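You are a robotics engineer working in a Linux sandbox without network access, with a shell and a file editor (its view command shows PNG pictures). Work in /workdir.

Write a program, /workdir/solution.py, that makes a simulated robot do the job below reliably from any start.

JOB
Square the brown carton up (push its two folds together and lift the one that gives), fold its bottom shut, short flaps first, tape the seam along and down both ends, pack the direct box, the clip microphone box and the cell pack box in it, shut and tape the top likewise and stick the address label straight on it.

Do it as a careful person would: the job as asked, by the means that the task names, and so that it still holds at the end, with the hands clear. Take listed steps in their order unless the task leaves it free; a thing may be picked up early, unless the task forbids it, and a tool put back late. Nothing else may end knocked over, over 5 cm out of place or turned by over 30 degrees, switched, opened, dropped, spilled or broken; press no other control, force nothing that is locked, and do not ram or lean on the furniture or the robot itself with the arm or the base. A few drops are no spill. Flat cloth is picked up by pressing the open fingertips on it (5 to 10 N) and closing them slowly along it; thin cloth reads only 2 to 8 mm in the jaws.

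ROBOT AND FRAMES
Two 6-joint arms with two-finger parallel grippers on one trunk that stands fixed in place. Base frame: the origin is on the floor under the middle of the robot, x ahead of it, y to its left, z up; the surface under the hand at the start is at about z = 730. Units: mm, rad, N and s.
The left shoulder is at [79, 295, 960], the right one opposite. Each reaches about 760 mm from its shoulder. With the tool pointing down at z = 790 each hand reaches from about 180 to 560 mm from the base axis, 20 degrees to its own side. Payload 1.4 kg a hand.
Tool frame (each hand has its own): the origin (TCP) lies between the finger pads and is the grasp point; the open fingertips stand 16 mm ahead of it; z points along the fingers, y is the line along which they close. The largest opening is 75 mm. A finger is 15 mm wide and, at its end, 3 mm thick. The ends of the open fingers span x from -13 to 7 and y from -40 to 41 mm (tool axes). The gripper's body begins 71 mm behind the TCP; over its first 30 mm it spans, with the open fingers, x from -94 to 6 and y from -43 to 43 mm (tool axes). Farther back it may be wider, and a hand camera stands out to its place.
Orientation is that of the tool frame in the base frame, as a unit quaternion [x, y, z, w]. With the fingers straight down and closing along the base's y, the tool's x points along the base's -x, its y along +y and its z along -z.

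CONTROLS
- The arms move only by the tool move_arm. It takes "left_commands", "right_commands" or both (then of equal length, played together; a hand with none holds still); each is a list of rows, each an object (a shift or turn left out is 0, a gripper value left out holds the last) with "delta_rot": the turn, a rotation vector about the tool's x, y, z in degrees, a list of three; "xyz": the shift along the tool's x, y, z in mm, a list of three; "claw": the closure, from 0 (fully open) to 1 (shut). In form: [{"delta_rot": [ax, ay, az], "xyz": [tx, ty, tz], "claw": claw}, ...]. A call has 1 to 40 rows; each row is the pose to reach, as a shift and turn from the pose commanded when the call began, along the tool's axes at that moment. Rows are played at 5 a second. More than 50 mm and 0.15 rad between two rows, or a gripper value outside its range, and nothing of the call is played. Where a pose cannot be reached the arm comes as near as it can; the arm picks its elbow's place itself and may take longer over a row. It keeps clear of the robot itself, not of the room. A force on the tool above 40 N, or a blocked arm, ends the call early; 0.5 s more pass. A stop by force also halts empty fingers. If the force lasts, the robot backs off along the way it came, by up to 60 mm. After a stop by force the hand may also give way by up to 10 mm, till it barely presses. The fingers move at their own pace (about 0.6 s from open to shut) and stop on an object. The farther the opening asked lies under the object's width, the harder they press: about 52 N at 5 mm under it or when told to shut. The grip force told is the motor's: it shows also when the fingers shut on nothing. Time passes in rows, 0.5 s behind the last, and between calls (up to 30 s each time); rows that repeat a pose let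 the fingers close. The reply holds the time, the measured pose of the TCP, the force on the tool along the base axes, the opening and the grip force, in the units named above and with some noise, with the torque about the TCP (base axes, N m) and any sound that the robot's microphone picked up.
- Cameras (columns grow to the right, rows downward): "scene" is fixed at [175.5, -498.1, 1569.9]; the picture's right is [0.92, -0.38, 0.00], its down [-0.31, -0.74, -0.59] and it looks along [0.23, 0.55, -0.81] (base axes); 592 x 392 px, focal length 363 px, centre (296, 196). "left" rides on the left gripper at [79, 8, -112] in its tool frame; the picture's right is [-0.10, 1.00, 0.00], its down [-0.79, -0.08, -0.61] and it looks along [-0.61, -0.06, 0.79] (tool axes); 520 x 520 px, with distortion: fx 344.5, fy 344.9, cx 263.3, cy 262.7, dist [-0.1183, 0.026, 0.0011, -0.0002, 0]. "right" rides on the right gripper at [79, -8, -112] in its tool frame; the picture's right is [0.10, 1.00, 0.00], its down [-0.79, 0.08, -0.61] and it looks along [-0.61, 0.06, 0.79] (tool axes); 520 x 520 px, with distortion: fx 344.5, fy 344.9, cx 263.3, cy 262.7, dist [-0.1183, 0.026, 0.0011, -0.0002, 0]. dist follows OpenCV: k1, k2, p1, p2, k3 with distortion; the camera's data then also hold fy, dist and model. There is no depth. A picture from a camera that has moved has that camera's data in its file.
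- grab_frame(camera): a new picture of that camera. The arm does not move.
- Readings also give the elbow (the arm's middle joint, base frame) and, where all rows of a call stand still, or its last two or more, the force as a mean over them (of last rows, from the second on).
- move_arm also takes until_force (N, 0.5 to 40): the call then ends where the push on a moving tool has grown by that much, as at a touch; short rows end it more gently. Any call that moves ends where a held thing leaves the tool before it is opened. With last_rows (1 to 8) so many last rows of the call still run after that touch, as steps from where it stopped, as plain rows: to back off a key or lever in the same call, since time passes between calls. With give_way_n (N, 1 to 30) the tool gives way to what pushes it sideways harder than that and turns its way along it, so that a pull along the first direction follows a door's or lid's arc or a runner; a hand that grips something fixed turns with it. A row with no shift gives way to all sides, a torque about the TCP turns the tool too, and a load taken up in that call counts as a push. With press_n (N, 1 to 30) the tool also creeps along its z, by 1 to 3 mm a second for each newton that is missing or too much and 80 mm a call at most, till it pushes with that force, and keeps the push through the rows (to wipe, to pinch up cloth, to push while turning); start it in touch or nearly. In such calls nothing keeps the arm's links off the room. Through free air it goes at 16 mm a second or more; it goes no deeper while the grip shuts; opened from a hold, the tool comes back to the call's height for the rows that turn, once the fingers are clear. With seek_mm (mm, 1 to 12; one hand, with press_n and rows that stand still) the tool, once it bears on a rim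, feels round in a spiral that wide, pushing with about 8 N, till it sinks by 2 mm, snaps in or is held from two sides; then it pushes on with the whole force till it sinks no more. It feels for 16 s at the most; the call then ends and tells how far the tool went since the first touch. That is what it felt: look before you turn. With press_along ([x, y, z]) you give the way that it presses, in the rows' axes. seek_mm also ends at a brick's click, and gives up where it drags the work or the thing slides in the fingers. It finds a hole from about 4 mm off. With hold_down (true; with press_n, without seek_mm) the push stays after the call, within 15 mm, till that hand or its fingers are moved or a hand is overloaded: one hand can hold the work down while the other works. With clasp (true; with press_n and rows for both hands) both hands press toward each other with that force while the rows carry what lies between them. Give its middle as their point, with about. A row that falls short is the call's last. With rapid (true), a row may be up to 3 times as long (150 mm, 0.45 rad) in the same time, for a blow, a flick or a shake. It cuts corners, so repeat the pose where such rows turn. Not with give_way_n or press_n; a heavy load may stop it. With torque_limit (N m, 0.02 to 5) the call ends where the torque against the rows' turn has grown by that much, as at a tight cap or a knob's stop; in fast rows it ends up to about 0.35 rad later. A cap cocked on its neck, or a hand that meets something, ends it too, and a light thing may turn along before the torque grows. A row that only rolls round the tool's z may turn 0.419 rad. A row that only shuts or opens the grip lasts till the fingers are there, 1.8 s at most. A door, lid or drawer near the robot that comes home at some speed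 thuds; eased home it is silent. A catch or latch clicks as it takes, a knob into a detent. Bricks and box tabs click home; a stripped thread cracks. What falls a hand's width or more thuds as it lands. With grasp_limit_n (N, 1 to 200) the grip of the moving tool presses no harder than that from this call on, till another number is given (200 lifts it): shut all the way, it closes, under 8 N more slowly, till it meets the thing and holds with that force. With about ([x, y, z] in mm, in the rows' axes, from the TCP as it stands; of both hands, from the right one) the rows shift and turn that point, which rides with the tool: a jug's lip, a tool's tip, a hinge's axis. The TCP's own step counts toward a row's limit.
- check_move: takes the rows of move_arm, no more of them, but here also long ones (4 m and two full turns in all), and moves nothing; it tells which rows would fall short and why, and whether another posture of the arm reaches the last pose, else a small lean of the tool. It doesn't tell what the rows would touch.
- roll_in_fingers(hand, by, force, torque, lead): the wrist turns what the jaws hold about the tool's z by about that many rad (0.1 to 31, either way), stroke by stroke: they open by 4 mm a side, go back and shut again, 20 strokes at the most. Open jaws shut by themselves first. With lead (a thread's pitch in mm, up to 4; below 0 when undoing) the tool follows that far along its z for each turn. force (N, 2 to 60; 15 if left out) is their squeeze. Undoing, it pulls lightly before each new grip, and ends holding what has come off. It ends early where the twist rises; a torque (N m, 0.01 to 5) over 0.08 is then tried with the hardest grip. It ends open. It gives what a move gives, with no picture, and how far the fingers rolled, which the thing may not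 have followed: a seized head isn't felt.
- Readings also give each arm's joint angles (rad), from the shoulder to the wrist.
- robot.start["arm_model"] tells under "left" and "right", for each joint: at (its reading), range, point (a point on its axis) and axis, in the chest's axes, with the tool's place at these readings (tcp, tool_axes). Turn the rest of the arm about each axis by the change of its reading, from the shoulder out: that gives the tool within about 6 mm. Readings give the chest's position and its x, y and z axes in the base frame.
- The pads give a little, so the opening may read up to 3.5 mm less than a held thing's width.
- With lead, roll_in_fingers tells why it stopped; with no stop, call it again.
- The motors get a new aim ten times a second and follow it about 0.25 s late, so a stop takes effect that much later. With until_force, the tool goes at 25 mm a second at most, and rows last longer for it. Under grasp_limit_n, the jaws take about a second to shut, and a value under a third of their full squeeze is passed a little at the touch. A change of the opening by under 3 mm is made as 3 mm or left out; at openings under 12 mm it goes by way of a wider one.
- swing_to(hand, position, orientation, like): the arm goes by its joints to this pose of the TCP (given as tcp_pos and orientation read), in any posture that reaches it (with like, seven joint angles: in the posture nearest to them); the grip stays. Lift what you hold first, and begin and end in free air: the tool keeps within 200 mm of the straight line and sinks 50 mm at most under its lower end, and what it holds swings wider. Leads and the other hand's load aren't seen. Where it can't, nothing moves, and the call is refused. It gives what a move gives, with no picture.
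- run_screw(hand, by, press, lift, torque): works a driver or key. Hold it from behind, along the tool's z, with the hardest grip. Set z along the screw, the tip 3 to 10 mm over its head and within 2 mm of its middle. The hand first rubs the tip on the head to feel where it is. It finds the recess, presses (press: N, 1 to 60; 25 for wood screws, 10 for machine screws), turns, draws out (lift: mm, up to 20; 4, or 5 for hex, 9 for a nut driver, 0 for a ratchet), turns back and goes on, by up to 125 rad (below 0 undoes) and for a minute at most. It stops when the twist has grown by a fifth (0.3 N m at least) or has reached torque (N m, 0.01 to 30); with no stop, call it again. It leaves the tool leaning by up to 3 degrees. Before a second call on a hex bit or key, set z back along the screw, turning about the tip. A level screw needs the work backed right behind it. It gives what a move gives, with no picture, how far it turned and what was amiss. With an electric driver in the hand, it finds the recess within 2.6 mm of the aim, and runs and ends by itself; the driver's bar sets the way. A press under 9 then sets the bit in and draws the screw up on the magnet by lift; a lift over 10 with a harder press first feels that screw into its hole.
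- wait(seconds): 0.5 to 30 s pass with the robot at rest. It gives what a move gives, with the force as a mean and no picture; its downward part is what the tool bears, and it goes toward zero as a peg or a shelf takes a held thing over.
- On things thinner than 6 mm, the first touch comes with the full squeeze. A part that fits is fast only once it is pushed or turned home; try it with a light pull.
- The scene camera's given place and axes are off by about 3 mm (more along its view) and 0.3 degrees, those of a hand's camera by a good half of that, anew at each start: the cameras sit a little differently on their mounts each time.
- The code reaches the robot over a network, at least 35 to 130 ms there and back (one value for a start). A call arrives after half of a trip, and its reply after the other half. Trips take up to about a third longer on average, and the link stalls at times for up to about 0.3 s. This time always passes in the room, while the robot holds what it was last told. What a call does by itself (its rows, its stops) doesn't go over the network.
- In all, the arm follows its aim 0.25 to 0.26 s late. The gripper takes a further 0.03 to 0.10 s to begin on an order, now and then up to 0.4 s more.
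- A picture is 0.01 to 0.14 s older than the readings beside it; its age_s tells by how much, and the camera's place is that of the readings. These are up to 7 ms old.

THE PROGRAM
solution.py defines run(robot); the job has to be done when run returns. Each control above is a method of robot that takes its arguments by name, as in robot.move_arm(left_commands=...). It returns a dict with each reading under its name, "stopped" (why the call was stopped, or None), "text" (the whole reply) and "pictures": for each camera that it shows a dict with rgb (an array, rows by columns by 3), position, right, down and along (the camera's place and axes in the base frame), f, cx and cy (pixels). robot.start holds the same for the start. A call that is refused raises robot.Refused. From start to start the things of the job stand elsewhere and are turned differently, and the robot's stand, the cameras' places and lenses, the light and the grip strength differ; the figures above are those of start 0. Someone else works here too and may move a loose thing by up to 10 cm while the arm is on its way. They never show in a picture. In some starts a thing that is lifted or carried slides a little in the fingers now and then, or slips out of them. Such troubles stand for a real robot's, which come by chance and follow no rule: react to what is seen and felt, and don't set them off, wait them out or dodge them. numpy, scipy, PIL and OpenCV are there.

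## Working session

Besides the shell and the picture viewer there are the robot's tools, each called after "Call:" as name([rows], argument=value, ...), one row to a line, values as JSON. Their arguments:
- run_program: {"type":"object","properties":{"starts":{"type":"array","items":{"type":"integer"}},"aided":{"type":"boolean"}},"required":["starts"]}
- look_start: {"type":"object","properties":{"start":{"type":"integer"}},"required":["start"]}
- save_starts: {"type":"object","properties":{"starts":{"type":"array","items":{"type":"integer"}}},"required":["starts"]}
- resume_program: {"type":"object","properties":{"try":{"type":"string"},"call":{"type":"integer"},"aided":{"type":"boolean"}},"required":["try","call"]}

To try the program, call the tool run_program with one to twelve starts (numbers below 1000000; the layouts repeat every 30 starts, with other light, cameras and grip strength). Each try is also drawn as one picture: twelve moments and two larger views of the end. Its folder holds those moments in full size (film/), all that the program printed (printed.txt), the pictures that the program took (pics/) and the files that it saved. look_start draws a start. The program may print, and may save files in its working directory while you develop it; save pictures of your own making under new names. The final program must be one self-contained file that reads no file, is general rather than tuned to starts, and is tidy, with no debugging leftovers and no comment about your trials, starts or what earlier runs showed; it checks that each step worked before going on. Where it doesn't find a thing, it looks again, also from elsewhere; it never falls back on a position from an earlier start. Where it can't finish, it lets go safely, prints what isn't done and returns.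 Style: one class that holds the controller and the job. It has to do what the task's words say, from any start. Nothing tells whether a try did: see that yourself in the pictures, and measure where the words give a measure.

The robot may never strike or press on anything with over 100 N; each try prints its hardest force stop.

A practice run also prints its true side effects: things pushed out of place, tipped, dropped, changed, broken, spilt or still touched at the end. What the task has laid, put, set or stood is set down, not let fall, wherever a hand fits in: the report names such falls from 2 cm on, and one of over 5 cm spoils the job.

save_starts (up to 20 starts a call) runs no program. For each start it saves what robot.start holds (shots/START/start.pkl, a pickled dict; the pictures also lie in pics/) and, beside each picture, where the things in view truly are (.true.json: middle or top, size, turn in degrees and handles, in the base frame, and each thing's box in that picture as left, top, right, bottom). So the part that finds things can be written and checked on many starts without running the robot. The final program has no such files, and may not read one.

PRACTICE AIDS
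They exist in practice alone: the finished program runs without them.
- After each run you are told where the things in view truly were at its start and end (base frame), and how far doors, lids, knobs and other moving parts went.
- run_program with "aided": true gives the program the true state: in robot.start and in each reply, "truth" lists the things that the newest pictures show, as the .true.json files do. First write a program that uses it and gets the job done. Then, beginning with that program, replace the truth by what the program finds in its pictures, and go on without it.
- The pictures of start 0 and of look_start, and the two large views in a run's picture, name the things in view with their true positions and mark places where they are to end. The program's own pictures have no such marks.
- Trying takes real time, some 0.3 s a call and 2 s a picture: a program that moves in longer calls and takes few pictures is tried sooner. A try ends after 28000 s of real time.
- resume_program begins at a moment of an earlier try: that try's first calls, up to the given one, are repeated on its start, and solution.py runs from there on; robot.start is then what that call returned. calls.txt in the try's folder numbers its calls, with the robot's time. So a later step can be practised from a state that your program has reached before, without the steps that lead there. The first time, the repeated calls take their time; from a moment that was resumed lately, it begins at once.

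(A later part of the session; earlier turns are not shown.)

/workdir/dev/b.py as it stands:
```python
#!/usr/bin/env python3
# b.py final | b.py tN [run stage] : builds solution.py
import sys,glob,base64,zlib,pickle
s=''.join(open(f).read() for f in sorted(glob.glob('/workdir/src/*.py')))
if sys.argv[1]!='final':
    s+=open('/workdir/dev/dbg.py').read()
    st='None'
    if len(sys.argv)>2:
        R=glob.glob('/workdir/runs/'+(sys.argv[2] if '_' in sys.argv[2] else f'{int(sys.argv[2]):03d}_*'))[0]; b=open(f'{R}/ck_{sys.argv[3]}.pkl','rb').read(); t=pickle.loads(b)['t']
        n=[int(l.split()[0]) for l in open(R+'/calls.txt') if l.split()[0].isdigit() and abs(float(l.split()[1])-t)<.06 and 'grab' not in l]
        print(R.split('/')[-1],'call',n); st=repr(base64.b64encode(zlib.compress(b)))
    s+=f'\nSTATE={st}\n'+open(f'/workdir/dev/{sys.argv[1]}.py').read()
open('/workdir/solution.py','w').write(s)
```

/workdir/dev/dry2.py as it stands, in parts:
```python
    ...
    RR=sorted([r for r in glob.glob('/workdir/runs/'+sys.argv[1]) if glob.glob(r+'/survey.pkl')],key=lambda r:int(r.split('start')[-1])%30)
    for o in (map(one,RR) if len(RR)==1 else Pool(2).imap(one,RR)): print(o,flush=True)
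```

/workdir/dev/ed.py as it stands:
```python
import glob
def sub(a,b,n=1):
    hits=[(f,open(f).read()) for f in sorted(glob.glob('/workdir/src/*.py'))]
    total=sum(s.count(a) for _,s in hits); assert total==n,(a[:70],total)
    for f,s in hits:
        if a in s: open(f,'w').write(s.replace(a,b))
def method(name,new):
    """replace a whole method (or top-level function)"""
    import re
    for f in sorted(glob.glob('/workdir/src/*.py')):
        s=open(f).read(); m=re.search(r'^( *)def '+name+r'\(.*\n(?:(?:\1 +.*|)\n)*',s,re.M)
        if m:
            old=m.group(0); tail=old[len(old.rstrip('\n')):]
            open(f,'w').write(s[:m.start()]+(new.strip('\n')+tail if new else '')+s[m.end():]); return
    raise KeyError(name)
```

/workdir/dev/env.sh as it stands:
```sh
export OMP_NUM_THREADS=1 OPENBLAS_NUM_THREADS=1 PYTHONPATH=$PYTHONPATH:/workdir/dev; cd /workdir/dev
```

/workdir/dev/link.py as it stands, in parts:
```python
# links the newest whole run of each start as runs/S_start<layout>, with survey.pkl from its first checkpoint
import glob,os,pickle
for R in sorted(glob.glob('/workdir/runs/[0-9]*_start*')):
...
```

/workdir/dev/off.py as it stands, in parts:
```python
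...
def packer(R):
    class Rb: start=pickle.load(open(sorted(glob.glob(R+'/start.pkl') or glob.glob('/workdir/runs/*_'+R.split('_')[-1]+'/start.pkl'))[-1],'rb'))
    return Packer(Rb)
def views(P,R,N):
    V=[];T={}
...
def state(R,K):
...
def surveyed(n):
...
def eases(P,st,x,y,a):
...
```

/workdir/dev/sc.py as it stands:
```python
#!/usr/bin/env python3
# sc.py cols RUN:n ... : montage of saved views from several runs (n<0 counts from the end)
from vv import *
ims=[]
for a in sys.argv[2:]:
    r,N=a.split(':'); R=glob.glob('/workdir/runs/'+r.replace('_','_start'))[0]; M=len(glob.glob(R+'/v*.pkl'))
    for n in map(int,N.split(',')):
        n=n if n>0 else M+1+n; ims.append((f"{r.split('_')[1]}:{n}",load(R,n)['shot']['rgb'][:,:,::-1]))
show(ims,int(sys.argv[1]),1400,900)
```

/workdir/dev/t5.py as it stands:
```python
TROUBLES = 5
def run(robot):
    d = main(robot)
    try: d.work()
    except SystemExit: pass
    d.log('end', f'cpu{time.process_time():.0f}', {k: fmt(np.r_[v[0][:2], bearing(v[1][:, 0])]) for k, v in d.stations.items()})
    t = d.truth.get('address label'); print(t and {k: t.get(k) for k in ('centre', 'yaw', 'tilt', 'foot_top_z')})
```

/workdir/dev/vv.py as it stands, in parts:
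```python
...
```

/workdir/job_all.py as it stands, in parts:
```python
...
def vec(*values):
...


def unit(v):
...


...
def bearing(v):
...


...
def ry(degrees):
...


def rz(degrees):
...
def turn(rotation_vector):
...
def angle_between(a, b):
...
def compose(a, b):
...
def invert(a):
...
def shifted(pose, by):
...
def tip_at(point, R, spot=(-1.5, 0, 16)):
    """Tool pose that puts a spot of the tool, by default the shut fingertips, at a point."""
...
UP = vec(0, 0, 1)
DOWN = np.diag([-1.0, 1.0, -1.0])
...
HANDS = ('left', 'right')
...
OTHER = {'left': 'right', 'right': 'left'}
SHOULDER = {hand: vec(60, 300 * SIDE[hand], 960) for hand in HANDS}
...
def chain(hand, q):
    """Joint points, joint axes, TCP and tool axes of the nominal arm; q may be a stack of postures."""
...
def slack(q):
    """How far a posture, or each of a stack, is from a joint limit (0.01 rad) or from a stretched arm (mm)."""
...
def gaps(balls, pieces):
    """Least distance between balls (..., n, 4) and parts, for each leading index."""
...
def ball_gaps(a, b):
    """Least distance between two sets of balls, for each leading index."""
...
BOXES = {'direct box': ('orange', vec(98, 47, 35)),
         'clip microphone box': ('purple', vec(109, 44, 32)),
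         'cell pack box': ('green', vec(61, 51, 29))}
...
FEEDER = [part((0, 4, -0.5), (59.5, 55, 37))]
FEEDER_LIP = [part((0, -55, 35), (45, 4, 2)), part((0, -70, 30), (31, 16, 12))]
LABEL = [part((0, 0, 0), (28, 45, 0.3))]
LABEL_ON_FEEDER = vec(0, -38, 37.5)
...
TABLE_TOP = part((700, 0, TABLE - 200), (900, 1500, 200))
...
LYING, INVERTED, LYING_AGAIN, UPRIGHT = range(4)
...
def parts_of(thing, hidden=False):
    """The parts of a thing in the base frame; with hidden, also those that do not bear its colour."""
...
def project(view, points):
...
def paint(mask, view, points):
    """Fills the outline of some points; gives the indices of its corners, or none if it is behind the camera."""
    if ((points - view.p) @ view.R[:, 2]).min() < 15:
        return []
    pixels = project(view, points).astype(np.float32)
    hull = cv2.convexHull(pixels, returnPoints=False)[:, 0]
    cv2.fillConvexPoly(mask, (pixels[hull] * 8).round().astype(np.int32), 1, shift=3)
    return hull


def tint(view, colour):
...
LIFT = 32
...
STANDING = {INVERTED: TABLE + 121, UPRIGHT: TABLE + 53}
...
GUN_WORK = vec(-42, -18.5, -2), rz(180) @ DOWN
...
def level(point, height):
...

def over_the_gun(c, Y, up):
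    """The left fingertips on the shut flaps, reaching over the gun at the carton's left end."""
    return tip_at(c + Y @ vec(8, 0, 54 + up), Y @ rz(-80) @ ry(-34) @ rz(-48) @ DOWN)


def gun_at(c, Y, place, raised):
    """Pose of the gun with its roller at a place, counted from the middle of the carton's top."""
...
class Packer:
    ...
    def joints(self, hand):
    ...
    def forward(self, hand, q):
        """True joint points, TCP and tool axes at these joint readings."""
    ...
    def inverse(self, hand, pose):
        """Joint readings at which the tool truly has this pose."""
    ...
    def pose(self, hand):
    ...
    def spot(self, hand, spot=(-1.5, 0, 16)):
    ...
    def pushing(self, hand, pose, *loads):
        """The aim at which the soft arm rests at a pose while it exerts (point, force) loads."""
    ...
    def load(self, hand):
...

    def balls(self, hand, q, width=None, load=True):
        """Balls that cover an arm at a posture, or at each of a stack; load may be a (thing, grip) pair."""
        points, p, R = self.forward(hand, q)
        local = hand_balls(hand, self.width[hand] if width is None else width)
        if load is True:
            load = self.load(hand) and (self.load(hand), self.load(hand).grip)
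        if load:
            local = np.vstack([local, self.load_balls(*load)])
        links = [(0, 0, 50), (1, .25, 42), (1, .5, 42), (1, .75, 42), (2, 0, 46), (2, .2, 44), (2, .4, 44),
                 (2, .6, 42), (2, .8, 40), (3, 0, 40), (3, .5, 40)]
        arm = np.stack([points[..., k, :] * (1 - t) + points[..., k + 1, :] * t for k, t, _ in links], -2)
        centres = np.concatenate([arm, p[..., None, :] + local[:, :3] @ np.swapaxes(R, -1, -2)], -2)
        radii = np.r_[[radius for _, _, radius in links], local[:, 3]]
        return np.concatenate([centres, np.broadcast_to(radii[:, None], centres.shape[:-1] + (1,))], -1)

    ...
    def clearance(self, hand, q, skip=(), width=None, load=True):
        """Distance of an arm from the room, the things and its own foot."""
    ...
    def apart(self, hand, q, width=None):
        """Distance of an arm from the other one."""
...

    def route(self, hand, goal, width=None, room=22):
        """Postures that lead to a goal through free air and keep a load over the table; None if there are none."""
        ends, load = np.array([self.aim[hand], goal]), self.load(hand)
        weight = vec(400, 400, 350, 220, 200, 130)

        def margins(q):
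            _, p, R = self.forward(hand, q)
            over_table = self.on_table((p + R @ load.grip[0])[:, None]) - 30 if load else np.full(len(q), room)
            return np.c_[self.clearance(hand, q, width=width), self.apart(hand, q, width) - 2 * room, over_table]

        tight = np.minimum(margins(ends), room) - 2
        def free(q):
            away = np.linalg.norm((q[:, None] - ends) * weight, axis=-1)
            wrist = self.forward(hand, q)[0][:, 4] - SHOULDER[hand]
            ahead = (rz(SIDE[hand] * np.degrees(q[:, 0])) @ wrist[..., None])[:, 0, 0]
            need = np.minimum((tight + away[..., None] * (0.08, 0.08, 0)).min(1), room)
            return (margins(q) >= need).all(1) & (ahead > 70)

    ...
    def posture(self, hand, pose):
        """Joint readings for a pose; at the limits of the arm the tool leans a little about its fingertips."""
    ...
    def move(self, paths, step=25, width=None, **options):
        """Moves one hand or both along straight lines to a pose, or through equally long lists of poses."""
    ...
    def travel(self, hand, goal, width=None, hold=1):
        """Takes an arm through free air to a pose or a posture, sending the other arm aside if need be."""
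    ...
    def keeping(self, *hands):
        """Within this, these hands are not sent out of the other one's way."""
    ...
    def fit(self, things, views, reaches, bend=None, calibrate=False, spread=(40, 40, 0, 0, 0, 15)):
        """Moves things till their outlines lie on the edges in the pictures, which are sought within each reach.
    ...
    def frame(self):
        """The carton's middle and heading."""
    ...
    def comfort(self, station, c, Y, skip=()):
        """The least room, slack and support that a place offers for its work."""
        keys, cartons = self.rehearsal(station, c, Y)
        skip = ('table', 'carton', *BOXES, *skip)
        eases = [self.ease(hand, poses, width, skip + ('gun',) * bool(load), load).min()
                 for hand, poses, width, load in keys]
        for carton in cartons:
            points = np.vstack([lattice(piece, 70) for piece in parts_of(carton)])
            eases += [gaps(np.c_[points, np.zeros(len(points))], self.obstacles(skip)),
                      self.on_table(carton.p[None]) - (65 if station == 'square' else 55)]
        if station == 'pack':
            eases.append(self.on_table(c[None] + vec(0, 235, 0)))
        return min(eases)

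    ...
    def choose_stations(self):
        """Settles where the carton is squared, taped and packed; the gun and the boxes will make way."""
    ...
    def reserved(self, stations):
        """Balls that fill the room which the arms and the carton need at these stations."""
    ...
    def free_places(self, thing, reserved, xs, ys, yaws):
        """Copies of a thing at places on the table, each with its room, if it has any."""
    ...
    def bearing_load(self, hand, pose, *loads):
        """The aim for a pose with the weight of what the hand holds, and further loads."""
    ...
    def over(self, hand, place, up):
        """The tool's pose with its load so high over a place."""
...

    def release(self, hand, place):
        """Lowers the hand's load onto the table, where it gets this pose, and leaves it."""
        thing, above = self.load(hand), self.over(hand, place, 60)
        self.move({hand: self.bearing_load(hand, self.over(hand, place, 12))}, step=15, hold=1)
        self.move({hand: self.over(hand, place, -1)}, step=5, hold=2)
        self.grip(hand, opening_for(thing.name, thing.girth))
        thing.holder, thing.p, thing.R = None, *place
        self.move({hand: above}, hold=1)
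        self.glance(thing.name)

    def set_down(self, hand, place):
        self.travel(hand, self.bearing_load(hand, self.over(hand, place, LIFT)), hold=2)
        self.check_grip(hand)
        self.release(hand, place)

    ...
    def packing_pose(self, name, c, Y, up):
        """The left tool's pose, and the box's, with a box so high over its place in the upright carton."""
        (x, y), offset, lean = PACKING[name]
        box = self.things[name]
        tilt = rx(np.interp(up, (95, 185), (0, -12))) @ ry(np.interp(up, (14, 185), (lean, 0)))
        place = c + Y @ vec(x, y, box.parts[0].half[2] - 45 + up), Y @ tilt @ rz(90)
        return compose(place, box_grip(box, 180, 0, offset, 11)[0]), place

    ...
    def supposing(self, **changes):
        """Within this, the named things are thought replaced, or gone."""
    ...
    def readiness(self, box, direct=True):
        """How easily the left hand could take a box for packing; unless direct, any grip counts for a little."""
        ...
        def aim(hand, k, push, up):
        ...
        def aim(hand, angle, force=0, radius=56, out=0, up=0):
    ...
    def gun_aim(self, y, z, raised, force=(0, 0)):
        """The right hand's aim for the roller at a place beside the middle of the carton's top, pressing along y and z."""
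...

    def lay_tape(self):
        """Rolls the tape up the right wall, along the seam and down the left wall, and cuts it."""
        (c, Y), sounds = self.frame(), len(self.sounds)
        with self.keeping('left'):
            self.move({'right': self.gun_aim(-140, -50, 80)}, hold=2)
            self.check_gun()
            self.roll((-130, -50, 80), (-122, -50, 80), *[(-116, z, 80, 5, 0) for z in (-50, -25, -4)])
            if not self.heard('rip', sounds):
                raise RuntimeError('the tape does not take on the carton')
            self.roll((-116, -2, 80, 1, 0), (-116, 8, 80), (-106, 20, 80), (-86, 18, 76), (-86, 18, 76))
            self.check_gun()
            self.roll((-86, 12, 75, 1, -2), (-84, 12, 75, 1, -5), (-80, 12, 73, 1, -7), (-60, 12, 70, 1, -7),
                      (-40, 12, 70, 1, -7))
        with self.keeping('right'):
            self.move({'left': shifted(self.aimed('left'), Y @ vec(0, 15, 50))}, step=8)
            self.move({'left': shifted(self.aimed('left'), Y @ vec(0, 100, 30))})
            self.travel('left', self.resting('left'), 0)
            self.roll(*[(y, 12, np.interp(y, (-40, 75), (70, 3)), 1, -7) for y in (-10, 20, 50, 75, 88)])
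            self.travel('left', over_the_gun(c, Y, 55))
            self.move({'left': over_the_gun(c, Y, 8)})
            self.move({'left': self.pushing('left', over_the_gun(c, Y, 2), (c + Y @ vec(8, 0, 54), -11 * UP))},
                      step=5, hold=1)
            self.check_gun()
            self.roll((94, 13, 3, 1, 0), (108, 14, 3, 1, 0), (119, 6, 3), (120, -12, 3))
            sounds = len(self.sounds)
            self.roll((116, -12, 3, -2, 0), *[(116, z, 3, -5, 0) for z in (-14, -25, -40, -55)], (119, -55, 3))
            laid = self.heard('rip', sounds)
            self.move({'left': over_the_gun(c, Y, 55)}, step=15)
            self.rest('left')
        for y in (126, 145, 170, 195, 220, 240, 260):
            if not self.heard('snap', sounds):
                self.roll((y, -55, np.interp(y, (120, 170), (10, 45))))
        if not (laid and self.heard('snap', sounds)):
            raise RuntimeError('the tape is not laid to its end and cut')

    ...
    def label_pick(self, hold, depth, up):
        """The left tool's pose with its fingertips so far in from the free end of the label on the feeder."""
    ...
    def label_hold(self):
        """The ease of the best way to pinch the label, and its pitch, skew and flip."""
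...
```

```bash
. /workdir/dev/env.sh; cat > /tmp/g.py <<'E'
from off import *
def nominal(P):
    Q=copy.copy(P); Q.error={**P.error,**{h:0*P.error[h] for h in HANDS}}; return Q
def otg(c,Y,up,x,y,h,p,r): return tip_at(c + Y @ vec(x, y, 54 + up), Y @ rz(h) @ ry(-p) @ rz(r) @ DOWN)
C=list(itertools.product((-10,8,30),(-30,0,25),(-95,-80,-65,-50),(20,34,48),(-90,-70,-48,-25,0)))
S={}
for R,K in (('085_start52',3),('085_start61',3),('085_start47',3),('083_start49',3)):
    P=state('/workdir/runs/'+R,K); N=nominal(P); c,Y=P.stations['tape']; gun=P.things['gun'],invert(GUN_WORK)
    for turns in STANDING:
        m=level(c,STANDING[turns])
        qr=np.array([P.inverse('right',compose(gun_at(m,Y,vec(2,y,z),3),GUN_WORK)) for y,z in ((88,12),(108,14),(120,-12),(116,-55))])
        brn=np.vstack(N.balls('right',qr,22,None)); brt=np.vstack(P.balls('right',qr,22,gun))
        out=[]
        for up in (2,55):
            poses=[otg(m,Y,up,*k) for k in C]; ql=P.inverse('left',(np.array([p for p,_ in poses]),np.array([r for _,r in poses])))
            out.append(np.c_[slack(ql),ball_gaps(N.balls('left',ql,0,None),brn),ball_gaps(P.balls('left',ql,0,None),brt)])
        o=np.minimum(*out); w=np.min(np.c_[o[:,0]+55,o[:,1],o[:,2]+40],1); S[R,turns]=w
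        print(R,turns,'now',o[C.index((8,0,-80,34,-48))].round(),[(C[k],o[k].round().tolist()) for k in np.argsort(-w)[:2]])
W=np.array(list(S.values()))
for k in np.argsort(-W.min(0))[:6]: print(C[k],W[:,k].round())
E
python3 /tmp/g.py
```

```text
085_start52 1 now [ 5. 40. 22.] [((-10, 0, -80, 34, -70), [32.0, 65.0, 25.0]), ((8, 0, -65, 34, -70), [26.0, 61.0, 29.0])]
085_start52 3 now [32. 80. 22.] [((8, 0, -65, 34, -70), [54.0, 68.0, 29.0]), ((-10, 25, -65, 20, -70), [22.0, 67.0, 29.0])]
085_start61 1 now [26. 54. 22.] [((-10, 0, -95, 34, -48), [23.0, 57.0, 22.0]), ((8, 0, -95, 34, -48), [11.0, 56.0, 16.0])]
085_start61 3 now [55. 54. 22.] [((8, 0, -95, 34, -25), [22.0, 61.0, 20.0]), ((-10, 0, -95, 34, -48), [35.0, 60.0, 22.0])]
085_start47 1 now [41. 71. 22.] [((-10, 0, -80, 34, -70), [37.0, 63.0, 25.0]), ((-10, -30, -95, 34, -70), [11.0, 63.0, 30.0])]
085_start47 3 now [70. 73. 22.] [((30, -30, -95, 34, -48), [22.0, 72.0, 35.0]), ((8, -30, -95, 34, -48), [37.0, 70.0, 36.0])]
083_start49 1 now [24. 64. 22.] [((8, 0, -80, 34, -48), [24.0, 64.0, 22.0]), ((-10, 0, -95, 34, -48), [21.0, 67.0, 22.0])]
083_start49 3 now [53. 69. 22.] [((8, 25, -65, 20, -70), [31.0, 62.0, 22.0]), ((8, 0, -80, 34, -48), [53.0, 69.0, 22.0])]
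(8, 0, -80, 34, -70) [55. 56. 51. 51. 56. 56. 56. 56.]
(-10, 0, -95, 34, -70) [52. 52. 50. 51. 52. 52. 52. 52.]
(-10, 25, -80, 34, -70) [49. 49. 49. 48. 49. 49. 49. 49.]
(-10, 0, -80, 34, -48) [51. 51. 50. 48. 51. 51. 51. 51.]
(-10, -30, -95, 48, -48) [51. 51. 49. 47. 51. 51. 51. 51.]
(8, 25, -80, 34, -48) [47. 47. 47. 47. 47. 47. 47. 47.]
```

```bash
. /workdir/dev/env.sh; python3 - <<'E'
from ed import *
sub('''    """Fills the outline of some points; gives the indices of its corners, or none if it is behind the camera."""
    if ((points - view.p) @ view.R[:, 2]).min() < 15:
        return []
    pixels = project(view, points).astype(np.float32)
    hull = cv2.convexHull(pixels, returnPoints=False)[:, 0]
    cv2.fillConvexPoly(mask, (pixels[hull] * 8).round().astype(np.int32), 1, shift=3)
    return hull
''','''    """Fills the outline of some points; gives the indices of its corners, or none if it is behind the camera."""
    ahead = np.flatnonzero((points - view.p) @ view.R[:, 2] > 12)
    if len(ahead) < min(len(points), max(8, len(points) // 2)):
        return []
    pixels = project(view, points[ahead]).astype(np.float32)
    hull = cv2.convexHull(pixels, returnPoints=False)[:, 0]
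    cv2.fillConvexPoly(mask, (pixels[hull] * 8).round().astype(np.int32), 1, shift=3)
    return ahead[hull]
''')
sub('''    def balls(self, hand, q, width=None, load=True):
        """Balls that cover an arm at a posture, or at each of a stack; load may be a (thing, grip) pair."""
        points, p, R = self.forward(hand, q)
''','''    def balls(self, hand, q, width=None, load=True, as_read=False):
        """Balls that cover an arm at a posture, or at each of a stack; load may be a (thing, grip) pair."""
        points, *_, p, R = chain(hand, q) if as_read else self.forward(hand, q)
''')
sub('''    def route(self, hand, goal''','''    def leeway(self, hand, q, others):
        """How far an arm is from where the robot, which goes by its readings, stops it short of the other one."""
        other = self.balls(OTHER[hand], others, load=None, as_read=True).reshape(-1, 4)
        return ball_gaps(self.balls(hand, q, load=None, as_read=True), other) - 50

    def route(self, hand, goal''')
sub('''            return np.c_[self.clearance(hand, q, width=width), self.apart(hand, q, width) - 2 * room, over_table]
''','''            return np.c_[self.clearance(hand, q, width=width), self.apart(hand, q, width) - room,
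                         self.leeway(hand, q, self.aim[OTHER[hand]]), over_table]
''')
sub("(0.08, 0.08, 0)","(0.08, 0.08, 0.08, 0)")
sub('''def over_the_gun(c, Y, up):
    """The left fingertips on the shut flaps, reaching over the gun at the carton's left end."""
    return tip_at(c + Y @ vec(8, 0, 54 + up), Y @ rz(-80) @ ry(-34) @ rz(-48) @ DOWN)
''','''def over_the_gun(c, Y, up, x=8, heading=-80, roll=-48):
    """The left fingertips on the shut flaps, reaching over the gun at the carton's left end."""
    return tip_at(c + Y @ vec(x, 0, 54 + up), Y @ rz(heading) @ ry(-34) @ rz(roll) @ DOWN)
''')
sub('''    def lay_tape(self):''','''    def pin_carton(self):
        """Presses the carton down with the left hand, in the way that leaves the most room for the gun at its left end."""
        c, Y = self.frame()
        right = np.array([self.posture('right', self.gun_aim(y, z, 3)) for y, z in ((88, 12), (108, 14), (120, -12))])

        def room(way):
            q = np.array([self.inverse('left', over_the_gun(c, Y, up, *way)) for up in (2, 55)])
            gap = ball_gaps(self.balls('left', q), self.balls('right', right).reshape(-1, 4))
            return min(slack(q).min() + 5, self.leeway('left', q, right).min(), gap.min() - 10)

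        way = max(itertools.product((8, -10), (-80, -65, -95), (-48, -70)), key=room)
        above, touch = over_the_gun(c, Y, 55, *way), over_the_gun(c, Y, 2, *way)
        self.travel('left', above)
        self.move({'left': shifted(touch, 6 * UP)})
        self.move({'left': self.pushing('left', touch, (touch[0] + 16 * touch[1][:, 2], -11 * UP))}, step=5, hold=1)
        return above

    def lay_tape(self):''')
sub('''            self.travel('left', over_the_gun(c, Y, 55))
            self.move({'left': over_the_gun(c, Y, 8)})
            self.move({'left': self.pushing('left', over_the_gun(c, Y, 2), (c + Y @ vec(8, 0, 54), -11 * UP))},
                      step=5, hold=1)
''','''            above = self.pin_carton()
''')
sub("self.move({'left': over_the_gun(c, Y, 55)}, step=15)","self.move({'left': above}, step=15)")
sub("(c, Y), sounds = self.frame(), len(self.sounds)\n        with self.keeping('left'):","Y, sounds = self.frame()[1], len(self.sounds)\n        with self.keeping('left'):")
sub('''    def release(self, hand, place):
        """Lowers the hand's load onto the table, where it gets this pose, and leaves it."""
        thing, above = self.load(hand), self.over(hand, place, 60)
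''','''    def drawn_in(self, hand, place):
        """A place for the hand's load, as much nearer to the shoulder as it takes to reach it."""
        places = [(place[0] + short * unit(level(SHOULDER[hand] - place[0], 0)), place[1]) for short in range(0, 121, 10)]
        return next((near for near in places
                     if all(slack(self.inverse(hand, self.over(hand, near, up))) > -8 for up in (0, 60))), place)

    def release(self, hand, place):
        """Lowers the hand's load onto the table, where it gets this pose, and leaves it."""
        place = self.drawn_in(hand, place)
        thing, above = self.load(hand), self.over(hand, place, 60)
''')
sub("self.bearing_load(hand, self.over(hand, place, LIFT)), hold=2)","self.bearing_load(hand, self.over(hand, self.drawn_in(hand, place), LIFT)), hold=2)")
E
cat > /tmp/g.py <<'E'
from off import *
R='/workdir/runs/085_start51'
P=state(R,6)
r=load(R,213); P.error=r['error']; P.things=r['things']; V,T=views(P,R,[213,214])
g=P.things['gun']; old=copy.copy(g); print(g.p,bearing(g.R[:,0]),T['blue tape gun']['centre'],T['blue tape gun']['yaw'])
P.fit([g],V[:1],(12,6,4),spread=(8,2,3,1,4,3)); print(g.match,g.doubt,g.p,bearing(g.R[:,0]))
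p,Rr=P.pose('right')
for angle in (0,-20,20,-45,45):
  for along in (0,-30,30,60,90):
    sw=turn(Rr[:,1]*np.radians(angle)); t=copy.copy(g); t.p,t.R=p+sw@(old.p+along*old.R[:,0]-p),sw@old.R
    P.fit([t],V,(18,9,4),spread=(20,2,12,1,10,3)); 
    if t.match>.5: print(angle,along,round(t.match,2),round(t.doubt,1),(t.p-old.p).round(),round(angle_between(t.R,old.R)))
E
python3 /tmp/g.py; sed -n 150,158p ../runs/085_start47/log.txt | cut -c1-200; grep -n "grab_frame\|move_arm" ../runs/085_start47/calls.txt | awk -F'[ :]+' '$0 ~ / 114[0-2]\./' | cut -c1-200 | head; python3 sc.py 3 085_47:$(ls ../runs/085_start47/v*.pkl | wc -l)
```

```text
[ 559.5 -428.2  789.1] 147.84982303698754 [550.0, -430.0, 789.0] 148.0
0.8888888888888888 2.8999350530020247 [ 559.3 -427.6  789.1] 147.42163854615671
0 0 0.84 3.0 [-0.  1.  0.] 1
0 -30 0.56 4.1 [ 21. -14. -13.] 10
-20 0 0.8 4.9 [  9.  -7. -17.] 23
-45 0 0.68 4.9 [ 13.  -8. -18.] 31
45 90 0.57 13.0 [-39.  25. 102.] 40
[1120]  grip gun v200 m0.97 d3.7 by(0 0 0) 0deg (495 -604 791) e(4 4 1)
[1126]  see gun s201,r202 ok m0.91 d0.7 (492 -609 759) e(2 -2 0) -0 tilt0
[1126]  see carton s203 ok m0.96 d1.2 (426 -109 783) y-4 s85
[1126] == 7 stick the label on cpu54
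[1130]  see carton s204 ok m0.94 d1.1 (426 -109 783) y-3 s87
[1130] pick_label
[1141] STOP stopped in row 1 (left hand): the force on the tool passed its limit at 52 N (the readings are from after the stop); the commanded pose is now the mea ['run', 'label', 'f', 'pick_label', '
[1142] TROUBLE a move was stopped: stopped in row 1 (left hand): the force on the tool passed its limit at 52 N (the readings are from after the stop); the commanded pose is now the measured one ['lab
Trying to stick the label on: a move was stopped: stopped in row 1 (left hand): the force on the tool passed its limit at 52 N (the readings are from after the stop); the commanded pose is now the mea
620:620 1140.7 s move_arm
623:623 1142.3 s grab_frame
```

```bash
. /workdir/dev/env.sh; python3 - <<'E'
from off import *
R='/workdir/runs/085_start47'
for n in range(204,212):
    r=load(R,n); print(n,r['camera'],r['reply']['t'],r['where'][-3:],r['reply']['left_contact_force'],np.round(r['reply']['left_joint angles'],2),r['reply']['left_width'])
E
python3 sc.py 3 085_47:206,207,208; sed -n 157,166p ../runs/085_start47/log.txt | cut -c1-120
```

```text
204 scene 1129.6 ['bring', 'look', 'glance'] [0.1, 0.9, 0.8] [-1.5 -0.2  0.   1.8  1.1  1.6 -0. ] 0.0
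205 scene 1136.1 ['pick_label', 'approach', 'glance'] [-0.7, -0.8, 1.3] [ 0.5  0.5  0.   2.3 -0.8  1.8  1.9] 26.0
206 left 1136.1 ['pick_label', 'approach', 'glance'] [-0.7, -0.8, 1.3] [ 0.5  0.5  0.   2.3 -0.8  1.8  1.9] 26.0
207 scene 1136.1 ['f', 'pick_label', 'label_on_feeder'] [-0.7, -0.8, 1.3] [ 0.5  0.5  0.   2.3 -0.8  1.8  1.9] 26.0
208 left 1136.1 ['f', 'pick_label', 'label_on_feeder'] [-0.7, -0.8, 1.3] [ 0.5  0.5  0.   2.3 -0.8  1.8  1.9] 26.0
209 scene 1142.3 ['attempt', 'attempt', 'run'] [0.3, 1.2, -1.1] [ 0.5  0.7  0.   2.2 -0.8  1.7  1.9] 0.2
210 scene 1152.9 ['recover', 'find_carton', 'glance'] [-0.9, 1.2, 0.5] [-1.6 -0.2  0.   1.8  1.1  1.6 -0. ] 16.4
211 scene 1152.9 ['f', 'recover', 'review'] [-0.9, 1.2, 0.5] [-1.6 -0.2  0.   1.8  1.1  1.6 -0. ] 16.4
[1142] TROUBLE a move was stopped: stopped in row 1 (left hand): the force on the tool passed its limit at 52 N (the rea
Trying to stick the label on: a move was stopped: stopped in row 1 (left hand): the force on the tool passed its limit a
[1142] recover
[1153]  see carton s210 ok m0.94 d1.1 (426 -109 783) y-3 s87
[1153]  see carton s211 ok m0.94 d1.1 (426 -109 783) y-3 s87
[1153]  see carton s212 ok m0.94 d1.1 (426 -109 783) y-3 s87
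[1153] pick_label
[1170] lay_label
[1174]  see carton s217,l218 ok m0.90 d1.1 (425 -110 783) y-4 s87 e(3 -1 1)(0 0 0) a87 b?/?/?/? t90/90/90/90
[1216] views_around
```

View /workdir/view/a.png

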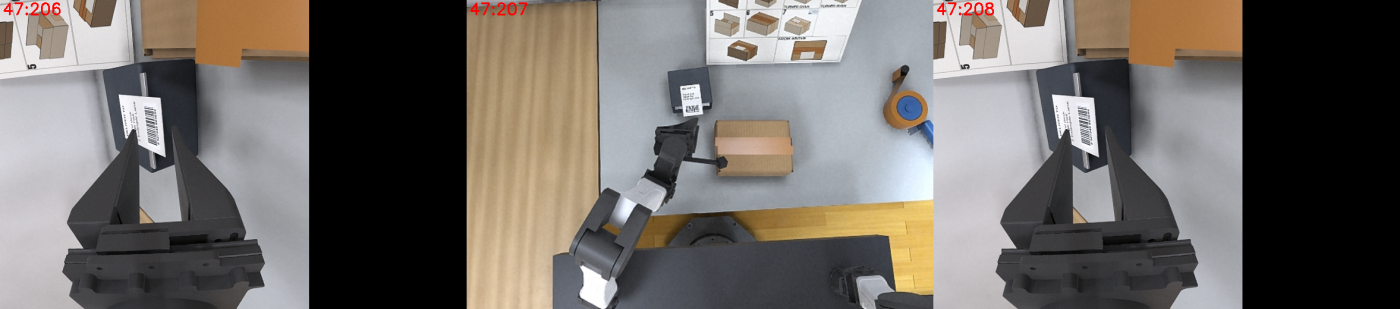

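```bash
. /workdir/dev/env.sh; python3 - <<'E'
from off import *
R='/workdir/runs/085_start47'
P=state(R,7); print(P.label_hold()); e,h=P.label_hold()
for n in (208,209):
    r=load(R,n); P.reply=r['reply']; q=P.joints('left'); B=P.balls('left',q,26)
    print(P.spot('left',(0,0,16)), {t.name:gaps(B,parts_of(t,True)).round() for t in P.things.values()}, gaps(B,[TABLE_TOP]), B[22], r['truth'].get('address label',{}).get('centre'), r['truth'].get('label feeder',{}).get('centre'),P.things['feeder'].p)
q=P.inverse('left',P.label_pick(h,13,0)); B=P.balls('left',q,26); print(P.label_pick(h,13,0)[0]+16*P.label_pick(h,13,0)[1][:,2],{t.name:gaps(B,parts_of(t,True)).round() for t in P.things.values()},slack(q))
print(FEEDER,FEEDER_LIP,LABEL_ON_FEEDER,LABEL[0].half)
E
grep -n "^61[5-9]\|^62[0-3]" ../runs/085_start47/calls.txt; ls ../runs/085_start47 | grep -v "^v\|^ck"
```

```text
(np.float64(12.356059088408845), (56, 15, 0))
[501.7  48.2 831.4] {'carton': np.float64(46.0), 'gun': np.float64(525.0), 'direct box': np.float64(57.0), 'clip microphone box': np.float64(51.0), 'cell pack box': np.float64(52.0), 'feeder': np.float64(34.0), 'leaflet': np.float64(224.0)} 86.9540802490834 [381.3  -4.1 905.2  22. ] [571.0, 57.0, 805.0] [609.0, 60.0, 767.0] [613.7  58.7 767.5]
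[545.6  54.8 815.7] {'carton': np.float64(31.0), 'gun': np.float64(519.0), 'direct box': np.float64(59.0), 'clip microphone box': np.float64(42.0), 'cell pack box': np.float64(36.0), 'feeder': np.float64(-9.0), 'leaflet': np.float64(181.0)} 70.90912393617555 [422.7   5.1 887.3  22. ] [576.0, 56.0, 813.0] [610.0, 59.0, 767.0] [613.7  58.7 767.5]
[543.7  51.9 805.2] {'carton': np.float64(23.0), 'gun': np.float64(512.0), 'direct box': np.float64(53.0), 'clip microphone box': np.float64(33.0), 'cell pack box': np.float64(29.0), 'feeder': np.float64(-10.0), 'leaflet': np.float64(177.0)} 15.701363240596521
[namespace(centre=array([ 0. ,  4. , -0.5]), half=array([59.5, 55. , 37. ]), R=array([[1., 0., 0.],
       [0., 1., 0.],
       [0., 0., 1.]]), sides=4)] [namespace(centre=array([  0., -55.,  35.]), half=array([45.,  4.,  2.]), R=array([[1., 0., 0.],
       [0., 1., 0.],
       [0., 0., 1.]]), sides=4), namespace(centre=array([  0., -70.,  30.]), half=array([31., 16., 12.]), R=array([[1., 0., 0.],
       [0., 1., 0.],
       [0., 0., 1.]]), sides=4)] [  0.  -38.   37.5] [28.  45.   0.3]
615:615 1136.3 s grab_frame
616:616 1136.5 s grab_frame
617:617 1136.6 s grab_frame
618:618 1137.8 s move_arm
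619:619 1139.8 s move_arm
620:620 1140.7 s move_arm
621:621 1141.5 s swing_to
622:622 1142.3 s swing_to
623:623 1142.3 s grab_frame
calls.txt
film
film.png
log.txt
pics
printed.txt
solution.py
start.pkl
```

```bash
. /workdir/dev/env.sh; sed -i 's/^TROUBLES = 5/TROUBLES = 12/' t5.py; python3 link.py; timeout 575 python3 dry2.py 'S_*' 2>&1 | grep -v "^The label" | sed 's/ [tps]([^)]*)//g'
```

```text
 0 33s lay_tape:rcfee-7
61 18s 
62 23s 
33 14s 
34 23s 
35 26s 
36 21s fold_long_flaps:ls-9
38 16s 
39 16s 
40 19s 
12 27s 
43 18s 
44 19s 
46 16s 
47 31s 
49 17s 
51 23s 
52 29s take:ls-68 drag:ls-13 tip_by_flap:rs-7 fold_long_flaps:ls-21 pack_box:ls-24 FAIL the left hand cannot reach [581. 175. 824.] ['pack', 'pack_box', 'take', 'take', 'approach', 'gather', 'travel', 'posture', 'posture']
```

```bash
. /workdir/dev/env.sh; cat > /tmp/g.py <<'E'
from off import *
P=surveyed(52); P.choose_stations(); print({k:(v[0][:2],round(bearing(v[1][:,0]))) for k,v in P.stations.items()}, P.table.p, bearing(P.table.R[:,0]))
for st in (P.stations['pack'],(vec(445,40,730),rz(0)),(vec(445,20,730),rz(0))):
  P.stations['pack']=st; print(eases(P,'pack',*st[0][:2],bearing(st[1][:,0])))
  res=P.reserved(['pack'])
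  for name in ('direct box','clip microphone box','cell pack box'):
    box=P.things[name]; out=[]
    with P.supposing(**dict.fromkeys([n for n in BOXES if n!=name])):
        for room,m in P.free_places(box,res,range(410,560,15),range(220,275,10),range(0,180,15)):
            out.append((round(min(room,P.readiness(m))),round(room),*m.p[:2].tolist(),round(bearing(m.R[:,0]))))
    print(name,sorted(out)[::-1][:4])
E
python3 /tmp/g.py
```

```text
{'tape': (array([ 440., -110.]), 3), 'pack': (array([450.,  57.]), -6), 'square': (array([ 480., -160.]), 2)} [390.2 293.2 730. ] 0.11564775750462677
450.0 57.0 -6.000000000000001 l27,.,.,12,. r.,.,.,.,. l.,. r.,. l.,8 l.,2 l.,24 T59
direct box [(-2, 2, 515.0, 250.0, 90), (-2, -2, 545.0, 250.0, 105), (-2, -2, 530.0, 250.0, 75), (-2, -2, 515.0, 250.0, 75)]
clip microphone box [(0, 6, 530.0, 260.0, 165), (-3, 19, 530.0, 260.0, 0), (-3, -3, 545.0, 250.0, 90), (-3, -3, 530.0, 250.0, 90)]
cell pack box [(5, 25, 545.0, 240.0, 105), (4, 4, 440.0, 260.0, 30), (4, 4, 425.0, 260.0, 30), (3, 33, 545.0, 230.0, 105)]
445.0 40.0 0.0 l.,.,.,.,. r.,.,.,.,. l.,. r.,. l27,2 l25,-13 l.,21 T54
direct box [(8, 18, 515.0, 260.0, 0), (8, 18, 500.0, 260.0, 0), (8, 18, 485.0, 260.0, 0), (8, 18, 470.0, 260.0, 0)]
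clip microphone box [(10, 19, 530.0, 260.0, 0), (10, 19, 515.0, 260.0, 0), (10, 19, 500.0, 260.0, 0), (10, 19, 485.0, 260.0, 0)]
cell pack box [(17, 35, 545.0, 230.0, 105), (17, 25, 545.0, 240.0, 105), (16, 34, 545.0, 220.0, 105), (15, 15, 545.0, 250.0, 105)]
445.0 20.0 0.0 l.,.,.,.,. r.,.,.,.,. l.,. r.,. l15,-11 l13,-25 l.,13 T54
direct box [(18, 28, 500.0, 250.0, 0), (18, 28, 485.0, 250.0, 0), (18, 28, 470.0, 250.0, 0), (18, 24, 455.0, 250.0, 0)]
clip microphone box [(19, 29, 515.0, 250.0, 0), (19, 29, 500.0, 250.0, 0), (19, 29, 485.0, 250.0, 0), (19, 29, 470.0, 250.0, 0)]
cell pack box [(23, 24, 470.0, 240.0, 30), (23, 24, 455.0, 240.0, 30), (19, 19, 470.0, 250.0, 15), (19, 19, 455.0, 250.0, 15)]
```

```bash
. /workdir/dev/env.sh; python3 - <<'E'
from ed import *
sub("ry(np.interp(up, (14, 185), (lean, 0)))","ry(np.interp(up, (14, 70, 185), (lean, lean, -12)))")
sub("vec(0, 235, 0)","vec(0, 245, 0)")
E
python3 - <<'E'
from off import *
P=surveyed(52)
c,Y=vec(445,40,STANDING[UPRIGHT]),rz(0)
for n in BOXES: print(n,[int(slack(P.inverse('left',P.packing_pose(n,c,Y,up)[0]))) for up in (6,14,35,70,95,140,185)])
P=surveyed(12)
c,Y=vec(387,51,STANDING[UPRIGHT]),rz(0)
for n in BOXES: print(n,[int(slack(P.inverse('left',P.packing_pose(n,c,Y,up)[0]))) for up in (6,14,35,70,95,140,185)])
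E
for n in 52 22 12 43; do python3 dry2.py S_start$n -v | tail -1; done
```

```text
direct box [27, 25, 22, 12, 12, 23, 30]
clip microphone box [25, 24, 20, 13, 9, 15, 16]
cell pack box [59, 57, 54, 43, 37, 33, 28]
direct box [64, 62, 55, 44, 42, 47, 50]
clip microphone box [74, 72, 66, 55, 49, 49, 47]
cell pack box [88, 86, 79, 68, 61, 56, 49]
52 26s t(440,-110,3) p(450,39,0) s(480,-160,2) drgu[-20.  35.]rgu rdi ldi rcl lcl rce lce d(521,-270,-11)d(497,-204,-3)d(480,-160,2)fork rgu fork slide ldi lcl lce lcl lce lce slide rgu rgu drgu[ 25. -17.]drag:ls-13 tip_by_flap:rs-7 fold_long_flaps:ls-21
Still running in the background as job /tmp/bash_jobs.1000/b4cea4c0f2e3 (pid 14368).
```

```bash
ps aux | grep -v grep | grep "dry2" | head; cat /tmp/bash_jobs.1000/b4cea4c0f2e3/stdout | tail -3
```

```text
clip microphone box [74, 72, 66, 55, 49, 49, 47]
cell pack box [88, 86, 79, 68, 61, 56, 49]
52 26s t(440,-110,3) p(450,39,0) s(480,-160,2) drgu[-20.  35.]rgu rdi ldi rcl lcl rce lce d(521,-270,-11)d(497,-204,-3)d(480,-160,2)fork rgu fork slide ldi lcl lce lcl lce lce slide rgu rgu drgu[ 25. -17.]drag:ls-13 tip_by_flap:rs-7 fold_long_flaps:ls-21
```

```bash
kill -- -$(cat /tmp/bash_jobs.1000/b4cea4c0f2e3/pid); . /workdir/dev/env.sh; sed -i 's/if len(RR)==1 else/if len(RR)<2 else/' dry2.py; for n in 12 43; do timeout 100 python3 dry2.py S_start$n -v | tail -1; done; cd ..; python3 dev/b.py t5
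```

```text
12 31s t(428,-110,3) p(387,51,2) s(398,-226,-12) rgu ldi lcl rce lce d(398,-226,-12)fork rgu fork slide ldi lcl lce slide rgu rgu square:lcfee1 lay_tape:rcfee8
43 21s t(422,-110,-1) p(428,27,0) s(474,-160,-2) rgu lcl lce ldi d(474,-160,-2)fork rgu fork slide ldi lcl lce lce slide rgu rgu 
```

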